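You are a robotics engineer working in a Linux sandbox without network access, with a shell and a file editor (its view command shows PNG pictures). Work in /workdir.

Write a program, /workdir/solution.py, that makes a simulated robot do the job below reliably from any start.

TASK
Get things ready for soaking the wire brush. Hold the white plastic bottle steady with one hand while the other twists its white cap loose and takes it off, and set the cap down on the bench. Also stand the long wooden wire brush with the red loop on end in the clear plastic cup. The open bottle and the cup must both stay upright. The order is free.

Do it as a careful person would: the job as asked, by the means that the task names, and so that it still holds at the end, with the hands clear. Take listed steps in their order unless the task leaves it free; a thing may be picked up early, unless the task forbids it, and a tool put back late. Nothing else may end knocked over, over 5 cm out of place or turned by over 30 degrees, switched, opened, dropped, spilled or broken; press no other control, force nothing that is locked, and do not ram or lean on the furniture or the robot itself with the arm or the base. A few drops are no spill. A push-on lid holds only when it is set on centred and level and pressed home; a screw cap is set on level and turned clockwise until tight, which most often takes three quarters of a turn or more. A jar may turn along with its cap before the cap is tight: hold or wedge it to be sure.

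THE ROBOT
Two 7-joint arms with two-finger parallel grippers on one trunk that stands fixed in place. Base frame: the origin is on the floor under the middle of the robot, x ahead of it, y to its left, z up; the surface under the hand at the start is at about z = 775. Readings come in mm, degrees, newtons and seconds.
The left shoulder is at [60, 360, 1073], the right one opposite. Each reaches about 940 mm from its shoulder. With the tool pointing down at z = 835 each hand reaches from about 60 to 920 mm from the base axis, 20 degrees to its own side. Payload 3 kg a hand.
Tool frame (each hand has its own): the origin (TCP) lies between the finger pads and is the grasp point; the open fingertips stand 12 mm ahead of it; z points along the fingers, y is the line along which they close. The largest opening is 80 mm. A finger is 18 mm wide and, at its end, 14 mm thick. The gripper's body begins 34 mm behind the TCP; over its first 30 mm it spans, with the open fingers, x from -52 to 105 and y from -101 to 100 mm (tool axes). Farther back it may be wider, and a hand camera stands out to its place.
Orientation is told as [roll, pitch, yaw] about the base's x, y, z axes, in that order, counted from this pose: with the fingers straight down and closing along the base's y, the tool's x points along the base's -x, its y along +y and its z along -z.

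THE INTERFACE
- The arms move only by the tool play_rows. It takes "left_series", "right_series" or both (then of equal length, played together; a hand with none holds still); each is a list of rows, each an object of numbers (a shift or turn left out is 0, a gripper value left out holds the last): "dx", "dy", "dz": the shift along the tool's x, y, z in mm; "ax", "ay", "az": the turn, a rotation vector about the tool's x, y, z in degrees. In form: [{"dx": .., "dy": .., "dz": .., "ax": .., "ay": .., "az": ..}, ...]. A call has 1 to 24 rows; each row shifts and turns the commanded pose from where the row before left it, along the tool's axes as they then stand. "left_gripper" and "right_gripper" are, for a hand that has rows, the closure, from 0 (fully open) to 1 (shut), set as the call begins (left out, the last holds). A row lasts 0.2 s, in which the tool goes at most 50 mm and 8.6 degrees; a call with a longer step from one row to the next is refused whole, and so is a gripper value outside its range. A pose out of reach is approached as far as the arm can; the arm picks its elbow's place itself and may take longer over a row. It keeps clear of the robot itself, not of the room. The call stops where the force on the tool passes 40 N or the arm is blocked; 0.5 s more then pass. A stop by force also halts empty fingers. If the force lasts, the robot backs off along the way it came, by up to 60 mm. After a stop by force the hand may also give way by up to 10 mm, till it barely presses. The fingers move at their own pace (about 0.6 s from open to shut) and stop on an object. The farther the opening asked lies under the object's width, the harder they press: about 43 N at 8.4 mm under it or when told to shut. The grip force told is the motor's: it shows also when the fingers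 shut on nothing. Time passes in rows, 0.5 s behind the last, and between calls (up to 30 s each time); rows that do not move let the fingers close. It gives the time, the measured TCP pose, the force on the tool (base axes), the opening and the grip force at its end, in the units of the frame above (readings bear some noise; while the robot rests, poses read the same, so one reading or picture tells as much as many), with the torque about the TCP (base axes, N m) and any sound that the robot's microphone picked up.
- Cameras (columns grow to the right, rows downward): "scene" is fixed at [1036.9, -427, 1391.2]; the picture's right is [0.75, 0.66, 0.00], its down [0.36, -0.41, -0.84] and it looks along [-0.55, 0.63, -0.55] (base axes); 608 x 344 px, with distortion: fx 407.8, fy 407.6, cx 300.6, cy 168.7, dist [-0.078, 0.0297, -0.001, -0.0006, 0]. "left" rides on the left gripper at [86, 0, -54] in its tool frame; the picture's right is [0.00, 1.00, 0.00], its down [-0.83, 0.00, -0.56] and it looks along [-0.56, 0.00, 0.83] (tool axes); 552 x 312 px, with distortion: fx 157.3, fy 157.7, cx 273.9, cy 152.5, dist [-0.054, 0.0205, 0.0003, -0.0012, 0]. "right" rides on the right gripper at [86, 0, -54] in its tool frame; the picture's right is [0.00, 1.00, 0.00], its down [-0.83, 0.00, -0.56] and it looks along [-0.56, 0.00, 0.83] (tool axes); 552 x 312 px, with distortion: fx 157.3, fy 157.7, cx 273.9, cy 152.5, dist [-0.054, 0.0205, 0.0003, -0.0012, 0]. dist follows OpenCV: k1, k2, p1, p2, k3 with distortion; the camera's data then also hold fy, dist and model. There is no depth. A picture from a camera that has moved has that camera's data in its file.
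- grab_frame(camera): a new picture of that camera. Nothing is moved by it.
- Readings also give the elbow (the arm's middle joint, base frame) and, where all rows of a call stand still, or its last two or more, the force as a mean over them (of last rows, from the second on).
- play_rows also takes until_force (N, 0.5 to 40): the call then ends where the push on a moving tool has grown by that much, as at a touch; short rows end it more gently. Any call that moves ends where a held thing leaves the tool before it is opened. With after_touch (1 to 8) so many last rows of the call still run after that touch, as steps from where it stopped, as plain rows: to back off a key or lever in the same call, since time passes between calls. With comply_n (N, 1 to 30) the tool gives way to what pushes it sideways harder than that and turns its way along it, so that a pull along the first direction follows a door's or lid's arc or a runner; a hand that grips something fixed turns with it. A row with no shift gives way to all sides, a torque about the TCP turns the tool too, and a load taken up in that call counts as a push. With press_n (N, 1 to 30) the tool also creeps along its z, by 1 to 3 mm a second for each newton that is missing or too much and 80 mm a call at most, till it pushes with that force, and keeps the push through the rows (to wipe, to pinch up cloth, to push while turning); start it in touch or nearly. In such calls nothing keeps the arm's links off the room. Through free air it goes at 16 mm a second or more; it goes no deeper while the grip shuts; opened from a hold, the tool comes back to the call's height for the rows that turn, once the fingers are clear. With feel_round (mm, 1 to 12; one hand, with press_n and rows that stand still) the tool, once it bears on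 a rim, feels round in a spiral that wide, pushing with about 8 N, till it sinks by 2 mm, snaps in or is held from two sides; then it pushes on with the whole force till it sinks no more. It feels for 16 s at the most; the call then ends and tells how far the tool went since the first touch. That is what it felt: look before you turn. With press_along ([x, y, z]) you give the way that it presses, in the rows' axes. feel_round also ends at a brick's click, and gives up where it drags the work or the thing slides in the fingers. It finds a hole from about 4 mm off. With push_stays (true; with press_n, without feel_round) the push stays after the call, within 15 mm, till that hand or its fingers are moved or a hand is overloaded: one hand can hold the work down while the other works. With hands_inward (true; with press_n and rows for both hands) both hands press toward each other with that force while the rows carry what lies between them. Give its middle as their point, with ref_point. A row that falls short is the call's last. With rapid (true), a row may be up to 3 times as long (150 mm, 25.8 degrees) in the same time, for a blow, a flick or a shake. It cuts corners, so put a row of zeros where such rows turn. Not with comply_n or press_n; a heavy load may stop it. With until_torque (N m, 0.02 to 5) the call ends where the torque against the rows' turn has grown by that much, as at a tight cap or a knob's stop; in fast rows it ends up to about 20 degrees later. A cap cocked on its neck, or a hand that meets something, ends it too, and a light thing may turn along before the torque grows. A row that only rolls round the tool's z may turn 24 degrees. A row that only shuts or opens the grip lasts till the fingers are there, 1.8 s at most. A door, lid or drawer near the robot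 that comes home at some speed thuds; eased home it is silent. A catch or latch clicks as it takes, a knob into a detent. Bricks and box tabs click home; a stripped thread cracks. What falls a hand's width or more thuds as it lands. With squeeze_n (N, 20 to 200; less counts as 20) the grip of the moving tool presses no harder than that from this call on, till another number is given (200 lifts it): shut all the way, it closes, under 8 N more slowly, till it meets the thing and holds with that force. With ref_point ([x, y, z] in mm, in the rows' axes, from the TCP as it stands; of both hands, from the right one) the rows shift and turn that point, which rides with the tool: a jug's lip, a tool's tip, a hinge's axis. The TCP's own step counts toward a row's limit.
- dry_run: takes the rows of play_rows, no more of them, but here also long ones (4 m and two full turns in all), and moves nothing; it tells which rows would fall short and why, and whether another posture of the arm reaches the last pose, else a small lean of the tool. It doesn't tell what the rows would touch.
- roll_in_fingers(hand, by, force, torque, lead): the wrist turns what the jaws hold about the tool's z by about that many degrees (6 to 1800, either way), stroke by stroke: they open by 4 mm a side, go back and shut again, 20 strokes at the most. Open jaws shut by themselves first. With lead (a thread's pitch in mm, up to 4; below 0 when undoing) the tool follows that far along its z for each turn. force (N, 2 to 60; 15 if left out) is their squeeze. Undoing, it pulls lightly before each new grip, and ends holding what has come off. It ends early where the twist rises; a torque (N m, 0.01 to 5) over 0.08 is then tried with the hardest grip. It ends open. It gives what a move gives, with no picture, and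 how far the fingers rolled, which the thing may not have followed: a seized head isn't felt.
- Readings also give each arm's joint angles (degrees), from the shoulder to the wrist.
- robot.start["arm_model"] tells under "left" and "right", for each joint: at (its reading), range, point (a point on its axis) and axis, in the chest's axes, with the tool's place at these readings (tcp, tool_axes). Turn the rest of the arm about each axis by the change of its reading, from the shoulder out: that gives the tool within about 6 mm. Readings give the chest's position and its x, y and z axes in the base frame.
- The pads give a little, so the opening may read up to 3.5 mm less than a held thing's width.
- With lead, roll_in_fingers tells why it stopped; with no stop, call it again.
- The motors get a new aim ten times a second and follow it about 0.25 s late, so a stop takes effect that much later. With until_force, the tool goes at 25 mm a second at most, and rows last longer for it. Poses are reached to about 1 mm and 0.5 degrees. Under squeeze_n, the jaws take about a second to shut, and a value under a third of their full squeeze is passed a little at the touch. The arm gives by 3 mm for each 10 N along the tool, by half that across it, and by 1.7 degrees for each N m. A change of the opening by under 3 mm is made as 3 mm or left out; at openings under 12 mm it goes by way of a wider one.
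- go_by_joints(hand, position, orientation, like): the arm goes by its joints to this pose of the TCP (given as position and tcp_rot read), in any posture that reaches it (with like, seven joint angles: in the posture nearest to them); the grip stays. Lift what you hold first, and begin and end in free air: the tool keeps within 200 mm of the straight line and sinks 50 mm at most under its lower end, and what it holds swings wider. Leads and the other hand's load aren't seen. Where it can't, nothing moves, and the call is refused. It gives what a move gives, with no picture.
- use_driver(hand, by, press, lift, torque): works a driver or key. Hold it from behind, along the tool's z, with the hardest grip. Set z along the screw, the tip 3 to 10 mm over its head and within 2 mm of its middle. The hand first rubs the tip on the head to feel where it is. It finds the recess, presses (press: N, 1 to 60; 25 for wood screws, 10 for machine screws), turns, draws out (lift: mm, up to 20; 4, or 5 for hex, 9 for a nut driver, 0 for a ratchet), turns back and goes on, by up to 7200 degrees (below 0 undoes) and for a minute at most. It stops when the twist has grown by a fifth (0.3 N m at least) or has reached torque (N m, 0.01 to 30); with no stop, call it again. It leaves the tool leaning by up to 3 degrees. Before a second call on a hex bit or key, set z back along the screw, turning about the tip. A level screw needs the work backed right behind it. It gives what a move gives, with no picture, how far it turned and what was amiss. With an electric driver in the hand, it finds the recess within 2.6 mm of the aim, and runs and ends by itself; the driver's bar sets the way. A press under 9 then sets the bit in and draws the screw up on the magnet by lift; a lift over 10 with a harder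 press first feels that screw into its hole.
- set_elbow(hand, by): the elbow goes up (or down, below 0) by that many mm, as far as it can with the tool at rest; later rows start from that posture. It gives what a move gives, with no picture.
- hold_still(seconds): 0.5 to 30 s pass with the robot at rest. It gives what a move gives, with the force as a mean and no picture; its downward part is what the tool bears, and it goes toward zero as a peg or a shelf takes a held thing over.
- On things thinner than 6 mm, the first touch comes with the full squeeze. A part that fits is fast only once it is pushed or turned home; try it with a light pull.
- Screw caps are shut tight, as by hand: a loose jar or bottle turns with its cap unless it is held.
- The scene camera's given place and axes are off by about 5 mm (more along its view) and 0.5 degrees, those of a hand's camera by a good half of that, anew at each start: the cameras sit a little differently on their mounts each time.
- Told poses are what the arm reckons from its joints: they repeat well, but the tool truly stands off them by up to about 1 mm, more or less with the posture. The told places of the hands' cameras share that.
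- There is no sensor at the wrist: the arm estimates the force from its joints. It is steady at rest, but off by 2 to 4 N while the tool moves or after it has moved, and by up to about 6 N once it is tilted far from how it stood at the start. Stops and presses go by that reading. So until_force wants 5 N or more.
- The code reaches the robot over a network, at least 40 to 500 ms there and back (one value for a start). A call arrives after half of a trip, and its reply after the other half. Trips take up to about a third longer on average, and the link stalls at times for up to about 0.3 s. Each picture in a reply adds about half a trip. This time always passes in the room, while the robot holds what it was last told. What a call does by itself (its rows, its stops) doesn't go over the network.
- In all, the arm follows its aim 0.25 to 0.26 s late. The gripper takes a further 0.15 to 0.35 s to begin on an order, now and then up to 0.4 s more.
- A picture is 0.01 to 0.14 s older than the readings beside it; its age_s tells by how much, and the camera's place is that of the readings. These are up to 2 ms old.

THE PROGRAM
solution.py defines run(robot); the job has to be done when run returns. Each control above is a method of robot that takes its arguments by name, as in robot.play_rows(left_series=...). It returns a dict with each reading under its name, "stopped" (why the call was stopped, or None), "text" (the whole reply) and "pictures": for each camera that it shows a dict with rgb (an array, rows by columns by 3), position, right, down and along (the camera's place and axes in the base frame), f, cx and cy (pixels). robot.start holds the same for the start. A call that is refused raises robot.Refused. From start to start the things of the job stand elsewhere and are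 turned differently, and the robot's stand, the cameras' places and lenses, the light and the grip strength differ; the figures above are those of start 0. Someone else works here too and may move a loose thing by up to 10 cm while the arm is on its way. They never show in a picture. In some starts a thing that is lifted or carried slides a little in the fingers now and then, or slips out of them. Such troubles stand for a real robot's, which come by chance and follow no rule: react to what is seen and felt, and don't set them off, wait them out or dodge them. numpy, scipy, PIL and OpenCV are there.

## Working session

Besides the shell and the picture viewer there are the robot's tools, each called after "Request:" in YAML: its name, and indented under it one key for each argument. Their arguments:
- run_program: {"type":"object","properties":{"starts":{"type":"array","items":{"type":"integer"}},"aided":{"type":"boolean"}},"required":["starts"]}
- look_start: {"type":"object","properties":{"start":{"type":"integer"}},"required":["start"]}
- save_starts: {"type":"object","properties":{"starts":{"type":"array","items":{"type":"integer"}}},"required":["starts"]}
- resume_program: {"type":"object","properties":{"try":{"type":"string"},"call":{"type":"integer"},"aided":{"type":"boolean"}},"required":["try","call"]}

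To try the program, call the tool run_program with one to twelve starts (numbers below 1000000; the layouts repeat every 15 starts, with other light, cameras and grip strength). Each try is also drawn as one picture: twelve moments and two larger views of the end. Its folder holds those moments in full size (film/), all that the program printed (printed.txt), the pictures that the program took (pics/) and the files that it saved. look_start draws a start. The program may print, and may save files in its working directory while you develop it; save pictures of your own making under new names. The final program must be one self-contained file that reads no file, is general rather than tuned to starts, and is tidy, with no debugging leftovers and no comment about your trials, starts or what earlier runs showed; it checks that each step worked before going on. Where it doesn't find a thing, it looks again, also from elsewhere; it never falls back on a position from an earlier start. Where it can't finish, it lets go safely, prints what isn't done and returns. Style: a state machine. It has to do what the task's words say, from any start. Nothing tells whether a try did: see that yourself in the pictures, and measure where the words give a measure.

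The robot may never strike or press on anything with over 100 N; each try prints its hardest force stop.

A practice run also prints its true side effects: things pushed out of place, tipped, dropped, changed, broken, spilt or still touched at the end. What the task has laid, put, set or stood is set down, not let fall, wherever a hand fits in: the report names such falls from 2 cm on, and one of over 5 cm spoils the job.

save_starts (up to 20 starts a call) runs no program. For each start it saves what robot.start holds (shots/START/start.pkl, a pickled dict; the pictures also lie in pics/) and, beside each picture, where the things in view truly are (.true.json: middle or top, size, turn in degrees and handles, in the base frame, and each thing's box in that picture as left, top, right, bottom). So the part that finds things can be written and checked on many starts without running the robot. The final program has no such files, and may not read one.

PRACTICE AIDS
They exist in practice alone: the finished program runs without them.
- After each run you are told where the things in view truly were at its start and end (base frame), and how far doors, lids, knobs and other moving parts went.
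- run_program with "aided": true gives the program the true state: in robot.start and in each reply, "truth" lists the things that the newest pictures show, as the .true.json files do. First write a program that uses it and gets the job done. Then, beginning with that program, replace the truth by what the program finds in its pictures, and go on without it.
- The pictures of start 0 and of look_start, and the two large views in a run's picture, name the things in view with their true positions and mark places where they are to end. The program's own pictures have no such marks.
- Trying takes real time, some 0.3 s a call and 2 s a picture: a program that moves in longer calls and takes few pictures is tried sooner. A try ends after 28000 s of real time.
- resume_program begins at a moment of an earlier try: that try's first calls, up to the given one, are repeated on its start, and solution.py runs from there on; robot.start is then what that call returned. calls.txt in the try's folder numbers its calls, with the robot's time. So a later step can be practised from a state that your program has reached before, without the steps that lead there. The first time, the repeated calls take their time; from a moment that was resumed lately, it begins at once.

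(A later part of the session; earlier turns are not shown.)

```bash
cd /workdir && cat src/80_job.py
```

```text
# ---------------------------------------------------------------- the job

class State(Enum):
    PREPARE = auto()
    SURVEY = auto()
    CHOOSE = auto()
    MOVE_BOTTLE = auto()
    HOLD_BOTTLE = auto()
    UNSCREW = auto()
    RELEASE_BOTTLE = auto()
    SET_CAP_DOWN = auto()
    TAKE_CAP = auto()
    PUSH_BRUSH = auto()
    DRAG_BRUSH = auto()
    TAKE_BRUSH = auto()
    PASS_BRUSH = auto()
    STAND_BRUSH = auto()
    LAY_BRUSH_DOWN = auto()
    RETURN_BOTTLE = auto()
    MOVE_CUP = auto()
    RETURN_CUP = auto()
    BACK_OFF = auto()
    CLEAR_HANDS = auto()
    FINISH = auto()


class Job:
    """The state machine. Each state is the method of its name and returns the next state.

    Every piece of work ends by clearing the hands and surveying the bench, whether it went well
    or not, and the next piece is chosen from what the survey shows.
    """

    # rounds of (distance to the side, height, distances ahead) from which each hand looks over the bench
    LOOKOUTS = ((110, 1090, (380, 560, 740)), (10, 1130, (300, 470, 650)), (260, 1110, (340, 560, 760)))
    BRUSH_SEEN, BRUSH_SEEN_CLOSE = 0.14, 0.35
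    WATCHED_LEG = 30.0
    MOST_STROKES, THREAD_LEAD, SHORTEST_THREAD = 14, 3.0, 270.0
    QUICK_TRIES, MOST_TRIES, MOST_SETBACKS = 3, 7, 40

    def __init__(self, robot):
        self.link = Link(robot)
        self.hands = {side: Hand(self.link, side) for side in SIDE}
        self.arms = [hand.arm for hand in self.hands.values()]
        self.scene = self.chosen = self.plan = self.holder = None
        self.cap_off = self.cap_set_down = False
        self.cap_turned = 0.0
        self.visits, self.failures = Counter(), Counter()

    def run(self):
        state, setbacks = State.PREPARE, 0
        while state is not None:
            self.visits[state] += 1
            try:
                state = getattr(self, state.name.lower())()
            except Setback as setback:
                print(f"{state.name}: {setback}")
                self.failures[self.chosen] += 1
                setbacks += 1
                if setbacks >= self.MOST_SETBACKS:
                    state = State.FINISH
                else:
                    state = State.BACK_OFF if self.failures[self.chosen] <= self.QUICK_TRIES else State.CLEAR_HANDS

    # ---- helpers

    def other(self, hand):
        return next(each for each in self.hands.values() if each is not hand)

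    def carrier(self, name):
        return next((hand for hand in self.hands.values() if hand.load == name), None)

    def shape(self, name):
        return CUP if name == "cup" else OPEN_BOTTLE if self.cap_off else BOTTLE

    def look(self, hand):
        view = hand.look()
        view.hide(self.other(hand).spheres)
        return view

    def look_round(self):
        return [self.look(hand) for hand in self.hands.values()]

    def expect_in_place(self, views, needed=None):
        """Make sure that the bottle and the cup show nowhere but where they were, and that the needed one does."""
        scene = self.scene
        for name, beside in (("bottle", scene.cup), ("cup", scene.bottle)):
            thing, foot = self.shape(name), scene.foot(name)
            if foot is None:
                continue
            best, score = best_round(views, thing, scene.room.free_feet(foot, 120, beside))
            if score > max(score_near(views, thing, foot) + 0.12, thing.enough + 0.06):
                self.scene = scene.changed(**{name: best})
                raise Setback(f"the {name} is {distance(best, foot):.0f} mm from where it was")
            best_there = score > 0.3 * thing.enough and distance(best, foot) < 15
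            if name == needed and not best_there and not shows_round(views, thing, foot):
                self.scene = scene.changed(**{name: None})
                raise Setback(f"the {name} isn't seen where it was")

    def creep(self, hand, goal, needed=None):
        """Go to a pose: among the things gently and in short legs, with a look after each. Give the last views."""
        start = hand.pose
        shares = np.linspace(0, 1, 2 + int(np.linalg.norm(goal.p - start.p) / self.WATCHED_LEG))[1:]
        poses = [between(start, goal, share) for share in shares]
        high = list(itertools.takewhile(lambda pose: hand.lowest_at(pose) > OVER_ALL_THINGS, poses))
        hand.way_out.append(start)
        for pose in poses[max(len(high) - 1, 0):]:
            hand.move(pose, step=20, gently=hand.lowest_at(pose) <= OVER_ALL_THINGS)
            views = self.look_round()
            self.expect_in_place(views, needed)
        return views

    def enter(self, route):
        """Bring a hand to its route's gate; give the hand, and the route with the postures that the arm will take."""
        hand = self.hands[route.arm.side]
        hand.enter(route)
        if route.lead:
            route = next(find_routes(self.scene, [hand.arm], [(0, route.poses)], route.opening, posture=hand.posture),
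                         None)
            if route is None:
                raise Setback(f"the {hand.side} arm has come to a posture that leaves it no room")
        return hand, route

    def come_near(self, route, target, needed=None):
        """Bring a hand to the first pose past its route's gate, watched by the other; give it and both views."""
        hand, route = self.enter(route)
        watcher = self.other(hand)
        shapes = [route.arm.spheres(posture, route.opening) for posture in route.postures]
        if hand.load == "brush":
            shapes[0] = np.vstack([shapes[0], as_spheres(place(compose(hand.pose, hand.grip), BRUSH_SHAPE))])
        watch = next(watch_routes(self.scene, watcher.arm, watcher.pose, watcher.posture, target, shapes), None)
        watcher.open(80)
        if watch is not None:
            watcher.advance(watch.poses[-1], step=30)
        return hand, self.creep(hand, route.poses[1], needed)

    def follow(self, name, views, poses):
        """See the bottle or the cup again, and give these poses put right; a slight difference is met half way."""
        foot = self.scene.foot(name)
        shift = refine_round(views, self.shape(name), foot)[0] - foot
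        shift = shift / 2 if np.linalg.norm(shift) < 5 else shift
        self.scene = self.scene.changed(**{name: foot + shift})
        return [shifted(pose, shift) for pose in poses]

    def approach(self, name):
        """Come near the bottle or the cup; give the hand and the plan's further poses put right."""
        hand, views = self.come_near(self.plan, self.scene.foot(name) + 90 * UP, name)
        return hand, self.follow(name, views, self.plan.poses[2:])

    def shift(self, name):
        """Carry the bottle or the cup just over the bench; it is set down wherever the way ends."""
        hand, (take, put, over) = self.approach(name)
        self.creep(hand, take, name)
        hand.shut_on(f"{name}'s top")
        self.scene = self.scene.moved(name, self.scene.foot(name) + put.p - take.p)
        try:
            for pose in (take, put):
                hand.move(raised(pose, 8), step=6)
                hand.expect_grip(f"{name}'s top")
        finally:
            hand.feel_to(Pose(at_height(hand.pose.p, take.p[2] - 3), take.R), 8)
            hand.let_go(CAP_OPENING)
            hand.way_out = [Pose(at_height(hand.pose.p, over.p[2]), over.R)]
        return State.CLEAR_HANDS

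    def follow_brush(self, views, poses):
        """See the lying brush again, and give these poses put right by as much as it lies off."""
        before = self.scene.brush
        brush, score = fit_lying_brush(views, before, 3, 2.5)
        righted = [compose(compose(brush, inverse(before)), pose) for pose in poses]
        if score < self.BRUSH_SEEN_CLOSE or distance(righted[0].p, poses[0].p) > 10:
            raise Setback("the brush isn't seen where it was")
        self.scene.brush = brush
        return righted

    def come_over_brush(self):
        """Come down to just over the lying brush; give the hand and the plan's further poses put right."""
        hand, _ = self.come_near(self.plan, place(self.scene.brush, KNOT))
        poses = self.plan.poses[2:]
        for height in (100, 25):
            poses = self.follow_brush(self.creep(hand, raised(poses[0], height)), poses)
        return hand, poses

    def straddle_brush(self, hand, grasp):
        """Lower the open fingers round the brush, and give its pose in the tool frame."""
        hand.move(raised(grasp, 20), gently=True)
        if hand.feel_to(grasp, 8) > 4:
            raise Setback("the fingers met something above the bench")
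        self.follow_brush(self.look_round(), [grasp])
        return compose(inverse(hand.pose), self.scene.brush)

    def see_brush_in(self, hand, views):
        """Measure how the brush lies in a hand, and tell by what angle that differs from the belief."""
        hand.expect_grip("brush")
        believed = compose(hand.pose, hand.grip)
        brush, score = fit_brush(views, believed, inverse(hand.grip).p, (3, 1.5, 2, 4, 9, 5), believed.R)
        if score < self.BRUSH_SEEN_CLOSE:
            raise Setback(f"the brush isn't seen in the {hand.side} hand")
        hand.grip = compose(inverse(hand.pose), brush)
        return np.degrees(np.arccos(min(brush.R[:, 0] @ believed.R[:, 0], 1)))

    # ---- looking and choosing

    def prepare(self):
        for hand in self.hands.values():
            hand.open(80)
            first = hand.look()
            hand.park()
            hand.mount_error += find_mount_error([first, hand.look()])
        return State.SURVEY

    def survey(self):
        before, views = self.scene, []
        for aside, height, aheads in self.LOOKOUTS:
            for side, hand in self.hands.items():
                hand = self.other(hand) if hand.load else hand
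                hand.open(80)
                for ahead in aheads:
                    lookout = Pose(np.array([ahead, SIDE[side] * aside, height], float), DOWN)
                    hand.move(hand.arm.gate(lookout, height), step=30)
                    views.append(self.look(hand))
                hand.park()
            self.scene = self.read_bench(views)
            if not self.missing():
                break
        if before is not None and self.scene.differs_from(before):
            self.failures.clear()
        return State.CHOOSE

    def read_bench(self, views):
        room = Room(views)
        before = self.scene or Scene(room, {})
        scene = Scene(room, before.homes)
        scene.bottle = find_round(views, self.shape("bottle"), room.free_feet(), before.bottle)
        scene.cup = find_round(views, CUP, room.free_feet(beside=scene.bottle), before.cup)
        if self.cap_off and not self.carrier("cap"):
            scene.cap = find_round(views, CAP, room.free_feet(beside=scene.bottle))
        if not self.carrier("brush"):
            lying, score = find_brush(views, room)
            standing, rival = (None, 0) if scene.cup is None else find_brush_in(views, scene.cup)
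            if rival > max(score, self.BRUSH_SEEN):
                scene.brush_in_cup = standing
            elif score > self.BRUSH_SEEN:
                scene.brush = lying
        room.finish(*scene.blocks())
        return scene

    def missing(self):
        scene = self.scene
        found = {"bottle": scene.bottle is not None, "cup": scene.cup is not None,
                 "cap": scene.cap is not None or not self.cap_off or self.carrier("cap"),
                 "brush": scene.brush is not None or scene.brush_in_cup or self.carrier("brush")}
        return [name for name in found if not found[name]]

    def choose(self):
        """Go on with the first thing to do that has a plan; each failure moves on to the next best plan."""
        for state, plans in self.things_to_do():
            if self.visits[state] < self.MOST_TRIES:
                best = list(itertools.islice(plans, self.failures[state] + 1))
                if best:
                    self.chosen, self.plan = state, best[self.failures[state] % len(best)]
                    return state
        return State.FINISH if all(hand.parked for hand in self.hands.values()) else State.CLEAR_HANDS

    def things_to_do(self):
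        """Yield the states that would bring the job on, each with its plans, the preferred first."""
        scene, arms = self.scene, self.arms
        if hand := self.carrier("cap"):
            for least in (12, 5):
                yield State.SET_CAP_DOWN, cap_routes(scene, hand.arm, hand.pose, hand.posture, least)
            return
        if hand := self.carrier("brush"):
            yield from self.things_to_do_with_brush(hand)
            return
        if scene.bottle is not None and not self.cap_off:
            yield State.HOLD_BOTTLE, hold_routes(scene, arms, 10)
            yield State.MOVE_BOTTLE, room_making_routes(scene, arms, "bottle", hold_routes)
            yield State.HOLD_BOTTLE, hold_routes(scene, arms, 4)
        if scene.cap is not None and not self.cap_set_down:
            yield State.TAKE_CAP, cap_taking_routes(scene, arms)
        if scene.brush is not None and scene.cup is not None and self.visits[State.STAND_BRUSH] < self.MOST_TRIES:
            if scene.astray("bottle") and any(brush_routes(scene.restored("bottle"), arms, 14)):
                yield State.RETURN_BOTTLE, homing_routes(scene, arms, "bottle")
            yield from self.ways_to_get_brush()
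        for name, state in (("cup", State.RETURN_CUP), ("bottle", State.RETURN_BOTTLE)):
            if scene.astray(name):
                yield state, homing_routes(scene, arms, name)

    def ways_to_get_brush(self):
        """With room to spare first; then after putting other things of the job aside; then in a tight spot."""
        scene, arms = self.scene, self.arms
        for least in (14, 9, 5, 2):
            if not scene.astray("cup"):
                yield State.TAKE_BRUSH, take_routes(scene, arms, least)
            elif any(take_routes(scene, arms, least)):
                yield State.RETURN_CUP, homing_routes(scene, arms, "cup")
            yield State.PUSH_BRUSH, push_routes(scene, arms, least, take_routes)
            if least < 14:
                yield State.DRAG_BRUSH, drag_routes(scene, arms, least)
                if scene.cap is not None and any(brush_routes(scene.changed(cap=None), arms, least)):
                    yield State.TAKE_CAP, cap_taking_routes(scene, arms)
                if scene.bottle is not None and any(brush_routes(scene.changed(bottle=None), arms, least)):
                    yield State.MOVE_BOTTLE, room_making_routes(scene, arms, "bottle",
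                                                                lambda *at: brush_routes(*at[:2], least))
            if least < 9:
                yield State.PUSH_BRUSH, push_routes(scene, arms, least + 3, pinch_routes)
                yield State.MOVE_CUP, cup_clearing_routes(scene, arms, least + 3)

    def things_to_do_with_brush(self, hand):
        """Carry it low from where it is; once the hand is parked and the bench surveyed, it may also be swung."""
        scene, taker, start = self.scene, self.other(hand), (hand.pose, hand.posture)
        if scene.cup is not None and self.failures[State.STAND_BRUSH] + self.failures[State.PASS_BRUSH] < 4:
            for start, least in itertools.product((start, ()) if hand.parked else (start,), (14, 10, 7)):
                yield State.STAND_BRUSH, stand_routes(scene, hand.arm, hand.grip, least, *start)
                yield State.PASS_BRUSH, pass_plans(scene, hand.arm, taker.arm, hand.grip, least, *start)
        if hand.parked:
            yield State.LAY_BRUSH_DOWN, lay_routes(scene, hand.arm, hand.grip)

    # ---- making room

    def move_bottle(self):
        return self.shift("bottle")

    def move_cup(self):
        return self.shift("cup")

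    return_bottle, return_cup = move_bottle, move_cup

    # ---- the bottle

    def hold_bottle(self):
        hand, poses = self.approach("bottle")
        for pose in poses:
            self.creep(hand, pose, "bottle")
        self.holder = hand
        hand.shut_on("bottle")
        self.scene.bottle = at_height(hand.pose.p + (HOLD_SHORT + 2) * heading(yaw_of(hand.pose)), BENCH)
        return State.UNSCREW

    def unscrew(self):
        """Twist stroke by stroke; once the cap may be free, try after each whether it lifts off."""
        hand, held = self.other(self.holder), self.holder.pose
        route = next(twist_routes(self.scene, self.arms, self.plan), None)
        if route is None:
            raise Setback("there is no room to twist the cap")
        hand.way_out.clear()
        hand.enter(route)
        hand.advance(route.poses[1], step=20)
        over, begin = self.follow("bottle", [self.look(hand)], route.poses[1:3])
        hand.advance(begin, gently=True, via=[over])
        rise = self.THREAD_LEAD * STROKE / 360
        for stroke in range(self.MOST_STROKES):
            hand.shut_on("cap")
            self.holder.expect_grip("bottle")
            stopped = hand.play([{"az": -STROKE / 10, "dz": -rise / 10}] * 10 + [{}])
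            if stopped:
                raise Setback(f"the twist was {stopped}")
            self.cap_turned += STROKE
            turned = hand.pose
            if self.cap_turned > self.SHORTEST_THREAD and hand.feel_to(raised(turned, 18), 9) < 3 and hand.grips("cap"):
                self.holder.expect_grip("bottle")
                self.cap_off, hand.load = True, "cap"
                hand.move(raised(turned, CAP_LIFT), step=10)
                hand.way_out.clear()
                return State.RELEASE_BOTTLE
            hand.open(CAP_OPENING)
            if not self.holder.is_at(held, 2):
                self.holder.move(held, step=2)
            hand.move(raised(begin, min((stroke + 1) * rise, 3)))
        raise Setback("the cap doesn't come off")

    def release_bottle(self):
        hand = self.holder
        hand.open(80)
        hand.leave(keep=1)
        route = next(exit_routes(self.scene, hand.arm, hand.pose, hand.posture, self.other(hand).spheres), None)
        if route is None:
            raise Setback("the hand with the cap has to leave first")
        hand.move(route.poses[-1])
        hand.way_out.clear()
        self.holder = None
        hand.park()
        self.other(hand).expect_grip("cap")
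        return State.CHOOSE

    def set_cap_down(self):
        hand = self.carrier("cap")
        _, over, down = self.plan.poses
        hand.move(over, step=20)
        hand.expect_grip("cap")
        self.creep(hand, raised(down, 10))
        hand.lower_to(raised(down, -10))
        hand.expect_grip("cap")
        if hand.pose.p[2] > down.p[2] + 6:
            raise Setback("the cap met something above the bench")
        hand.let_go(CAP_OPENING)
        self.cap_set_down = True
        hand.move(raised(down, 18), gently=True)
        if not shows_round([self.look(hand)], CAP, at_height(down.p, BENCH), within=11):
            hand.shut_on("cap")
            self.cap_set_down, hand.load = False, "cap"
            raise Setback("the cap clings to the fingers")
        return State.CLEAR_HANDS

    def take_cap(self):
        """Take up a cap that is in the way, or that got to the bench without being set down."""
        hand, _ = self.come_near(self.plan, self.scene.cap)
        take = self.plan.poses[-1]
        views = self.creep(hand, raised(take, 35))
        seen = find_round(views, CAP, square_grid(self.scene.cap, 4, 4))
        if seen is None:
            raise Setback("the cap isn't seen where it was")
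        hand.move(shifted(raised(take, 30), seen - self.scene.cap), gently=True)
        hand.move(shifted(take, seen - self.scene.cap), gently=True)
        hand.shut_on("cap")
        self.scene.cap, self.cap_set_down = None, False
        return self.lift(hand, "cap")

    def lift(self, hand, name):
        """Lift what a hand has gripped, once the watching hand is out of the way."""
        self.other(hand).leave()
        hand.load = name
        hand.leave(keep=1)
        hand.way_out.clear()
        hand.expect_grip(name)
        if name == "brush" and by_loop_end(hand.grip):
            self.see_brush_in(hand, [hand.look()])
        return State.CHOOSE

    # ---- the brush

    def push_brush(self):
        hand, (begin, end) = self.come_over_brush()
        hand.move(begin, gently=True)
        hand.advance(end, gently=True)
        return State.CLEAR_HANDS

    def drag_brush(self):
        hand, (pinch, end, _) = self.come_over_brush()
        self.straddle_brush(hand, pinch)
        try:
            hand.shut_on("brush")
            hand.move(raised(end, 1.5), gently=True, via=[raised(pinch, 1.5)])
        finally:
            hand.let_go(BRUSH_OPENING)
            hand.way_out = [raised(hand.pose, LIFT)]
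        return State.CLEAR_HANDS

    def take_brush(self):
        hand, (grasp,) = self.come_over_brush()
        hand.grip = self.straddle_brush(hand, grasp)
        hand.shut_on("brush with its loop" if by_loop_end(hand.grip) else "brush")
        self.scene.brush = None
        self.failures[State.STAND_BRUSH] = self.failures[State.PASS_BRUSH] = 0
        return self.lift(hand, "brush")

    def pass_brush(self):
        offer, take = self.plan
        giver, _ = self.enter(offer)
        taker = self.other(giver)
        _, offered, *way_back = offer.poses
        grasp = compose(inverse(compose(offered, giver.grip)), take.poses[-1])
        giver.move(offered)
        taker.enter(take)
        taker.advance(take.poses[1])
        views, goal = [giver.look()], take.poses[-1]
        for back in (90, 50):
            taker.advance(shifted(goal, -back * goal.R[:, 2]), step=15)
            views.append(taker.look())
            self.see_brush_in(giver, views)
            goal = compose(compose(giver.pose, giver.grip), grasp)
            if angle_between(goal.R, take.poses[-1].R) > 20:
                raise Setback("the brush has turned in the fingers")
        taker.move(shifted(goal, -50 * goal.R[:, 2]), step=10)
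        taker.advance(goal, gently=True)
        taker.shut_on("brush")
        taker.load, taker.grip = "brush", inverse(grasp)
        taker.way_out, giver.way_out = [], way_back[::-1]
        giver.open(BRUSH_OPENING)
        giver.park()
        taker.expect_grip("brush")
        self.see_brush_in(taker, [taker.look()])
        return State.CHOOSE

    def stand_brush(self):
        planned = self.carrier("brush").grip
        hand, _ = self.come_near(self.plan, self.scene.cup + 60 * UP, "cup")
        over, inside, back = self.plan.poses[2:]
        hand.advance(over, step=12)
        views = self.look_round()
        self.expect_in_place(views, "cup")
        if self.see_brush_in(hand, views) > 6:
            raise Setback("the brush has turned in the fingers")
        shift = inside.R @ (place(planned, BRUSH_TIP) - place(hand.grip, BRUSH_TIP))
        hand.move(shifted(over, shift), step=8)
        self.creep(hand, shifted(inside, shift + 18 * UP), "cup")
        hand.feel_to(shifted(inside, shift - 12 * UP))
        self.expect_in_place(self.look_round(), "cup")
        hand.expect_grip("brush")
        hand.let_go(PASS_OPENING)
        hand.way_out = [raised(back, 170)]
        hand.move(shifted(back, shift), step=4)
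        return State.CLEAR_HANDS

    def lay_brush_down(self):
        hand, _ = self.come_near(self.plan, self.plan.poses[-1].p)
        down = self.plan.poses[-1]
        self.creep(hand, raised(down, 40))
        hand.lower_to(raised(down, -15))
        hand.let_go(BRUSH_OPENING)
        return State.CLEAR_HANDS

    # ---- after a piece of work

    def back_off(self):
        """After a setback with a thing in hand, draw back and choose anew without carrying it away."""
        self.link.call("hold_still", seconds=1.0)
        hand = next((hand for hand in self.hands.values() if hand.load and hand.grips(hand.load)), None)
        if hand is None or self.holder is not None:
            return State.CLEAR_HANDS
        other = self.other(hand)
        other.open(other.opening)
        other.park()
        hand.leave()
        return State.CHOOSE

    def clear_hands(self):
        """Take both hands out of the work, the one on the bottle last; what is carried stays held."""
        for hand in sorted(self.hands.values(), key=lambda hand: (hand is self.holder, hand.load is not None)):
            if hand.load is None or not hand.grips(hand.load):
                hand.open(hand.opening)
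            hand.park()
        self.holder = None
        return State.SURVEY

    def finish(self):
        scene = self.scene
        done = {"the bottle is not seen upright": scene and scene.bottle is not None,
                "the bottle is not back in its place": not (scene and scene.astray("bottle")),
                "the cup is not back in its place": not (scene and scene.astray("cup")),
                "the cap is not off": self.cap_off,
                "the cap is not seen on the bench": scene and scene.cap is not None,
                "the brush is not in the cup": scene and scene.brush_in_cup}
        left = [text for text in done if not done[text]]
        left += [f"the {hand.load} found no place to be put down" for hand in self.hands.values() if hand.load]
        print("Not done: " + "; ".join(left) if left else "Done.")


def run(robot):
    Job(robot).run()
```

```bash
cd /workdir && cat src/50_room.py src/70_hand.py
```

```text
# ---------------------------------------------------------------- what stands in the way

class Block(namedtuple("Block", "pose half rounding top")):
    """An upright solid on the bench: a rectangle of these half sides with rounded corners."""

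    def corners(self):
        way = heading(np.arange(7.5, 360, 15))
        rim = place(self.pose, np.sign(way) * (np.r_[self.half, 0] - self.rounding) + self.rounding * way)
        return np.vstack([rim * [1, 1, 0] + z * UP for z in (BENCH, self.top)])

    def gap(self, points):
        """How far these points are from it in the plan."""
        out = np.abs((points - self.pose.p) @ self.pose.R)[..., :2] - self.half + self.rounding
        return np.maximum(np.linalg.norm(np.maximum(out, 0), axis=-1) - self.rounding, 0)


def cylinder(foot, radius, top):
    return Block(Pose(at_height(foot, 0), np.eye(3)), np.array([radius, radius]), radius, top)


class Room:
    """A map of what stands on the bench, apart from the things of the job."""

    CELL = 5.0
    CORNER = np.array([150.0, -650.0, BENCH])
    SHAPE = (200, 260, 50)
    SPOOL_TOP, CANISTER_TOP, LID_TOP = 841.0, 827.0, 917.0
    # blocks round the middle of the dryer's lid (x from, x to, half width, top): its looks, and what to keep out of
    DRYER_LOOKS = ((-115, 119, 108, 917), (-119, 138, 119, 835), (110, 160, 119, 821), (140, 174, 119, 802),
                   (110, 160, 44, 890))
    DRYER_BULK = ((-129, 130, 126, 917), (110, 183, 127, 841), (110, 164, 48, 895))

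    def __init__(self, views):
        self.views = views
        index = np.stack(np.meshgrid(*map(np.arange, self.SHAPE[:2]), [0], indexing="ij"), -1)[:, :, 0]
        self.cells = self.CORNER + self.CELL * index
        wood = ndimage.binary_opening(mean_cue(views, "wood", self.cells) > 0.5, np.ones((8, 8)))
        self.bench = convex_mask(self.SHAPE[:2], np.argwhere(wood)[:, ::-1])
        self.blocks = self._dryer() + self._spools()
        self.height = self._heights(self.blocks)
        self.open_bench = (self.bench & (self.height == BENCH)).astype(np.float32)
        self.field = self.free = None

    def finish(self, things, brush):
        """Add the small clutter, given the blocks that the job's round things and its lying brush take up."""
        self.blocks += self._canisters(things + brush)
        for view in self.views:
            own = view.covered_by(things, 3) | view.covered_by(brush, 3) & (view.warmth > 0.4)
            view.strange = view.open * ~(own | view.covered_by(self.blocks, 3))
            view.bare = np.maximum(view.wood, own)
        clutter = self._carve()
        self.height = np.maximum(self._heights(self.blocks), clutter)
        levels = BENCH + self.CELL * np.arange(self.SHAPE[2], dtype=np.float32)
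        solid = clutter[..., None] > levels + 0.5
        self.field = ndimage.distance_transform_edt(~solid).astype(np.float32) * self.CELL - self.CELL / 2
        for block in self.blocks:
            gap = block.gap(self.cells).astype(np.float32)[..., None]
            self.field = np.minimum(self.field, np.hypot(gap, np.maximum(levels - block.top, 0)))
        bare = ndimage.binary_closing(mean_cue(self.views, "bare", self.cells) > 0.4, np.ones((3, 3)))
        self.free = ndimage.distance_transform_edt(bare & self.bench & (self.height == BENCH)) * self.CELL

    def free_feet(self, centre=BENCH_MIDDLE, span=BENCH_SPAN, beside=None):
        """Places round a centre, on the bench and outside the dryer and the spools, where a thing may stand."""
        feet = square_grid(at_height(centre, BENCH), span, 8)
        feet = feet[self._look_up(self.open_bench, feet) > 0.5]
        return feet if beside is None else feet[np.linalg.norm(feet - beside, axis=1) > 52]

    def top(self, points):
        return self._look_up(self.height, points)

    def bare_round(self, points):
        """How far the bench is bare round these points."""
        return self._look_up(self.free, points)

    def clearance(self, points):
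        return self._look_up(self.field, points)

    def _look_up(self, table, points):
        index = np.moveaxis((points - self.CORNER) / self.CELL, -1, 0)[:table.ndim]
        return ndimage.map_coordinates(table, index, order=1, mode="nearest")

    def _heights(self, blocks):
        height = np.full(self.SHAPE[:2], BENCH)
        for block in blocks:
            height = np.maximum(height, (block.gap(self.cells) == 0) * block.top)
        return height

    def _level(self, z):
        return self.cells + (z - BENCH) * UP

    def _in_all(self, cue, z, wanted=True):
        """Cells of a level where no view speaks against the cue, or against its absence."""
        values, seen = np.array([view.read(cue, self._level(z)) for view in self.views]).transpose(1, 0, 2, 3)
        return (((values > 0.5) == wanted) | (seen == 0)).all(0) & (seen.sum(0) > 0)

    @staticmethod
    def _blocks_at(sizes, rounding, x, y, yaw):
        R = turn("z", yaw)
        return [Block(Pose(R[:, 0] * (low + high) / 2 + [x, y, 0], R), np.array([(high - low) / 2, half]),
                      rounding, top) for low, high, half, top in sizes]

    def _dryer(self):
        """The dryer is found by its big dark lid, and then fitted by its outline against the wood."""
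        lid = (self._in_all("wood", self.LID_TOP, wanted=False) & self.bench).astype(np.float32)
        offsets = np.moveaxis(np.mgrid[-42:43, -42:43], 0, -1) * self.CELL
        fits = []
        for yaw in np.arange(-44, 45, 2):
            reach = np.abs(offsets @ turn("z", yaw)[:2, :2]).max(-1)
            inside, outside = reach < 116, (reach > 116) & (reach < 140)
            scores = cv2.filter2D(lid, -1, inside / inside.sum() - 0.5 * outside / outside.sum())
            fits.append((scores.max(), yaw, scores.argmax()))
        score, yaw, cell = max(fits)
        if score < 0.5:
            return []
        warm = [ramp(view.warmth, 0.2, 0.8) for view in self.views]
        edges = [(blur(cue, 4) - cue) * cv2.erode(view.open, np.ones((11, 11))) for view, cue in zip(self.views, warm)]

        def fit(where):
            blocks = self._blocks_at(self.DRYER_LOOKS, 14, *where)
            return sum(edge[view.covered_by(blocks)].sum() for view, edge in zip(self.views, edges))

        best = np.r_[self.cells.reshape(-1, 3)[cell, :2], yaw]
        for step, way in itertools.product((4, 2, 1), np.diag([1, 1, 0.4])):
            best = max((best + k * step * way for k in range(-3, 4)), key=fit)
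        return self._blocks_at(self.DRYER_BULK, 3, *best)

    def _discs(self, inner, outer, radius, apart):
        """Places of the discs of this radius where one cue lies inside another."""
        reach = np.hypot(*np.mgrid[-12:13, -12:13]) * self.CELL
        disc, rim = reach < radius - 4, (reach > radius + 6) & (reach < radius + 18)
        inside, outside = (cv2.filter2D(cue, -1, k / k.sum()) for cue, k in ((inner, disc), (outer, rim)))
        scores = np.where(self.bench & (inside > 0.6) & (outside > 0.6), inside + outside, -np.inf)
        points = self.cells.reshape(-1, 3)
        return points[peaks(points, scores.ravel(), 16, apart)]

    def _spools(self):
        hub, card = (mean_cue(self.views, cue, self._level(self.SPOOL_TOP)) for cue in ("dark", "wood"))
        return [cylinder(foot, 101, self.SPOOL_TOP) for foot in self._discs(hub, card, 27, 175)]

    def _canisters(self, things):
        white = self._in_all("white", self.CANISTER_TOP).astype(np.float32)
        fits = [refine_round(self.views, CANISTER_LID, foot) for foot in self._discs(white, 1 - white, 22, 42)
                if all(block.gap(foot) > 12 for block in self.blocks + things)]
        return [cylinder(foot, 23, self.CANISTER_TOP) for foot, score in fits if score > CANISTER_LID.enough]

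    def _carve(self):
        """Heights of whatever hides the wood from every camera and is nothing known."""
        height = np.full(self.SHAPE[:2], BENCH)
        standing = ndimage.binary_erosion(self.bench, iterations=3)
        for z in np.arange(BENCH + 4, 855, 8):
            witnesses = sum(view.read("strange", self._level(z))[0] for view in self.views)
            standing &= self._in_all("wood", z, wanted=False) & (witnesses > 1.5)
            height[standing] = z + 4
        return ndimage.grey_dilation(ndimage.grey_opening(height, 2), 3)


class Scene:
    """The room and where the things of the job are; a thing that is nowhere on the bench is None.

    brush is the pose of the lying brush and brush_in_cup that of the standing one; homes tells, by
    name, where a thing stood before the robot moved it.
    """

    LEEWAY = 40.0

    def __init__(self, room, homes, bottle=None, cup=None, brush=None, cap=None, brush_in_cup=None):
        self.room, self.homes = room, homes
        self.bottle, self.cup, self.brush, self.cap, self.brush_in_cup = bottle, cup, brush, cap, brush_in_cup

    def changed(self, **places):
        return Scene(**{**vars(self), **places})

    def differs_from(self, other):
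        """Whether a thing that both scenes hold is clearly elsewhere."""
        mine, theirs = ([scene.bottle, scene.cup, scene.brush and scene.brush.p] for scene in (self, other))
        return any(a is not None and b is not None and distance(a, b) > 15 for a, b in zip(mine, theirs))

    def foot(self, name):
        return getattr(self, name)

    def home(self, name):
        return self.homes.get(name, self.foot(name))

    def astray(self, name):
        return self.foot(name) is not None and distance(self.foot(name), self.home(name)) > self.LEEWAY

    def moved(self, name, foot):
        return self.changed(homes={**self.homes, name: self.home(name)}, **{name: foot})

    def restored(self, name):
        return self.moved(name, self.home(name)) if self.astray(name) else self

    def off_way_home(self, name, points):
        """How far these points are, in the plan, from the line on which a thing goes back home."""
        if self.foot(name) is None:
            return np.full(len(points), np.inf)
        return cKDTree(np.linspace(self.foot(name), self.home(name), 20)[:, :2]).query(points[:, :2])[0]

    def _posts(self):
        """Upright cylinders: name, foot, radius, bottom, top."""
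        posts = [("bottle", self.bottle, *size) for size in ((38, BENCH, 885), (28, 885, 905), (18, 905, 937))]
        posts += [("cup", self.cup, *size) for size in ((34, BENCH, 820), (40, 820, 886))]
        posts += [("cap", self.cap, 18, BENCH, 792)]
        for spot in place(self.brush_in_cup, [(x, -2, 9) for x in (-25, -55, -85)]) if self.brush_in_cup else ():
            posts += [("cup", spot, 27, spot[2] - 20, spot[2] + 25)]
        return [post for post in posts if post[1] is not None]

    def blocks(self):
        """The blocks that the round things take up, and that of the lying brush."""
        brush = [] if self.brush is None else [Block(shifted(self.brush, -5 * self.brush.R[:, 1]),
                                                     np.array([105, 17]), 8, BENCH + 21)]
        return [cylinder(foot, radius, top) for _, foot, radius, _, top in self._posts()], brush

    def clearance(self, points, skip=()):
        """How far these points are from everything but the bench top and the things named in skip."""
        gaps = [self.room.clearance(points), np.hypot(points[..., 0], points[..., 1]) - TRUNK_RADIUS]
        for name, foot, radius, bottom, top in self._posts():
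            if name not in skip:
                out = np.linalg.norm((points - foot)[..., :2], axis=-1) - radius
                gaps.append(np.hypot(np.maximum(out, 0), points[..., 2] - np.clip(points[..., 2], bottom, top)))
        if self.brush is not None and "brush" not in skip:
            local = (points - self.brush.p) @ self.brush.R
            gaps.append(np.linalg.norm(np.maximum(np.abs(local - [0, 0, 10]) - [104, 20, 11], 0), axis=-1))
        return np.minimum.reduce(gaps)

# ---------------------------------------------------------------- moving a hand

WIDTHS = {"bottle": (66, 78), "bottle's top": (22, 38), "cup's top": (-1, 7), "cap": (26, 38),
          "brush": (7, 36), "brush with its loop": (24.8, 30)}


class Setback(Exception):
    """A step did not come out as meant."""


class Link:
    """The robot's controls and its newest readings."""

    def __init__(self, robot):
        self.robot, self.reading = robot, robot.start

    def call(self, control, tries=1, **arguments):
        try:
            reply = getattr(self.robot, control)(**arguments)
        except self.robot.Refused as refusal:
            if tries > 1:
                return self.call(control, tries - 1, **arguments)
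            raise Setback(f"{control} was refused: {refusal}") from None
        if "left_position" in reply:
            self.reading = reply
        return reply


def rows_between(start, goal, step, spin):
    """Equal rows from one tool pose to another, of at most step mm and spin degrees."""
    swing = Rotation.from_matrix(start.R.T @ goal.R).as_rotvec(degrees=True)
    count = int(np.ceil(max(np.linalg.norm(goal.p - start.p) / step, np.linalg.norm(swing) / spin, 1)))
    shifts = [between(start, goal, i / count).R.T @ (goal.p - start.p) for i in range(count)]
    return [dict(zip(("dx", "dy", "dz", "ax", "ay", "az"), (np.r_[shift, swing] / count).tolist()))
            for shift in shifts]


def rows_along(poses, step, spin):
    return [row for start, goal in zip(poses, poses[1:]) for row in rows_between(start, goal, step, spin)]


class Hand:
    """One arm with its gripper and camera. It remembers the way by which it came in from above.

    load names the thing that it carries, and grip is the pose of a carried brush in the tool frame.
    """

    REST_POSTURE = (0, 0, 0, 125, 0, 60, 0)
    GUARD = 12.0

    def __init__(self, link, side):
        self.link, self.side = link, side
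        self.arm = Arm(link.robot.start, side)
        self.rest = Pose(np.array([400.0, SIDE[side] * 480.0, HIGH_WITH_BRUSH]), DOWN)
        self.mount_error = np.zeros(3)
        self.opening = self.gap
        self.way_out = []
        self.load = self.grip = None

    def read(self, name):
        return np.array(self.link.reading[f"{self.side}_{name}"], float)

    @property
    def pose(self):
        return Pose(self.read("position"), Rotation.from_euler("xyz", self.read("tcp_rot"), True).as_matrix() @ DOWN)

    @property
    def gap(self):
        return float(self.read("finger_gap"))

    @property
    def posture(self):
        return self.read("joint angles")

    @property
    def spheres(self):
        return self.arm.spheres(self.posture, self.gap)

    @property
    def parked(self):
        return self.is_at(self.rest, 8)

    def lowest_at(self, pose):
        """The height of the lowest point of the hand, or of a brush in it, at a pose."""
        points = [HAND_BODY[:, :3], hand_fingers(self.gap)[:, :3]]
        if self.load == "brush":
            points.append(place(self.grip, BRUSH_SHAPE))
        return place(pose, np.vstack(points))[:, 2].min()

    def look(self):
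        picture = self.link.call("grab_frame", camera=self.side)["pictures"][self.side]
        return View(picture, self.pose, self.gap, self.mount_error)

    def play(self, rows, **options):
        """Play rows, and tell why they were stopped, if they were."""
        for first in range(0, len(rows), 24):
            series = {f"{self.side}_series": rows[first:first + 24]}
            stopped = self.link.call("play_rows", **series, **options)["stopped"]
            if stopped:
                return stopped
        return None

    def is_at(self, goal, within=4.0):
        return np.linalg.norm(self.pose.p - goal.p) < within and angle_between(self.pose.R, goal.R) < within / 2

    def move(self, goal, step=25.0, gently=False, via=()):
        """Go straight to a pose, or by way of others; gently, the hand is slow and stops at a touch."""
        options = {"until_force": self.GUARD} if gently else {}
        for poses in ([*via, goal], [goal]):
            stopped = self.play(rows_along([self.pose, *poses], step, step / 3.5) + [{}], **options)
            if stopped:
                raise Setback(f"the {self.side} hand was {stopped}")
            if self.is_at(goal, 1.5):
                return
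        if not self.is_at(goal):
            raise Setback(f"the {self.side} hand fell short")

    def advance(self, goal, **options):
        """Move on into the room, to come back the same way."""
        self.way_out.append(self.pose)
        self.move(goal, **options)

    def feel_to(self, goal, force=6.0):
        """Creep to a pose or to a touch before it, and tell by how much the hand stopped short."""
        self.play(rows_between(self.pose, goal, 1.5, 2.0), until_force=force)
        return float(np.linalg.norm(self.pose.p - goal.p))

    def lower_to(self, goal):
        """Lower the hand until it bears on something, and take the push off again."""
        self.feel_to(goal)
        self.move(raised(self.pose, 0.8))

    def swing_to(self, goal, posture):
        """Go by the joints, from high enough up, to a pose and a posture."""
        height = HIGH_WITH_BRUSH if self.load == "brush" else HIGH
        if self.pose.p[2] < height - 20:
            self.move(self.arm.gate(self.pose, height))
        angles = Rotation.from_matrix(goal.R @ DOWN).as_euler("xyz", degrees=True)
        reply = self.link.call("go_by_joints", tries=3, hand=self.side, position=goal.p.tolist(),
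                               orientation=angles.tolist(), like=np.array(posture, float).tolist())
        if reply["stopped"] or not self.is_at(goal, 8):
            raise Setback(f"the {self.side} hand did not come round ({reply['stopped']})")

    def enter(self, route):
        """Go to the gate of a route, by its lead or else by a swing, if it is all in reach."""
        if self.load is None:
            self.open(route.opening)
        if not route.lead:
            try:
                self.swing_to(route.poses[0], route.postures[0])
            except Setback:
                self.park()
                self.swing_to(route.poses[0], route.postures[0])
        rows = rows_along([self.pose, *route.lead, *route.poses[1:]], 1000, 90)
        verdict = self.link.call("dry_run", **{f"{self.side}_series": rows})["text"]
        if "every row is in reach" not in verdict:
            raise Setback(f"the {self.side} hand would not reach: {verdict}")
        if route.lead:
            self.move(route.lead[-1], via=route.lead[:-1])

    def leave(self, keep=0):
        """Go back along the way in, until only so many of its poses are left."""
        while len(self.way_out) > keep:
            self.move(self.way_out.pop(), step=10.0 if self.pose.p[2] < 1000 else 25.0)

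    def park(self):
        self.leave()
        if not self.parked:
            self.swing_to(self.rest, self.REST_POSTURE)

    def open(self, gap):
        """Open the fingers, or shut them on nothing; whatever they carried is let go."""
        self.opening, self.load = gap, None
        if abs(self.gap - gap) > 2:
            self.play([{}], **{f"{self.side}_gripper": 1 - gap / 80})

    def let_go(self, gap):
        """Open in stages, so that a thing that was set down settles instead of following a finger."""
        for stage in (self.gap + 4, self.gap + 10, gap):
            self.open(stage)

    def shut_on(self, name):
        self.play([{}], squeeze_n=60, **{f"{self.side}_gripper": 1.0})
        self.play([{}])
        self.expect_grip(name)

    def grips(self, name):
        narrowest, widest = WIDTHS[name]
        return narrowest < self.gap < widest

    def expect_grip(self, name):
        if not self.grips(name):
            raise Setback(f"the {self.side} fingers are {self.gap:.0f} mm apart, so they don't hold the {name}")
```

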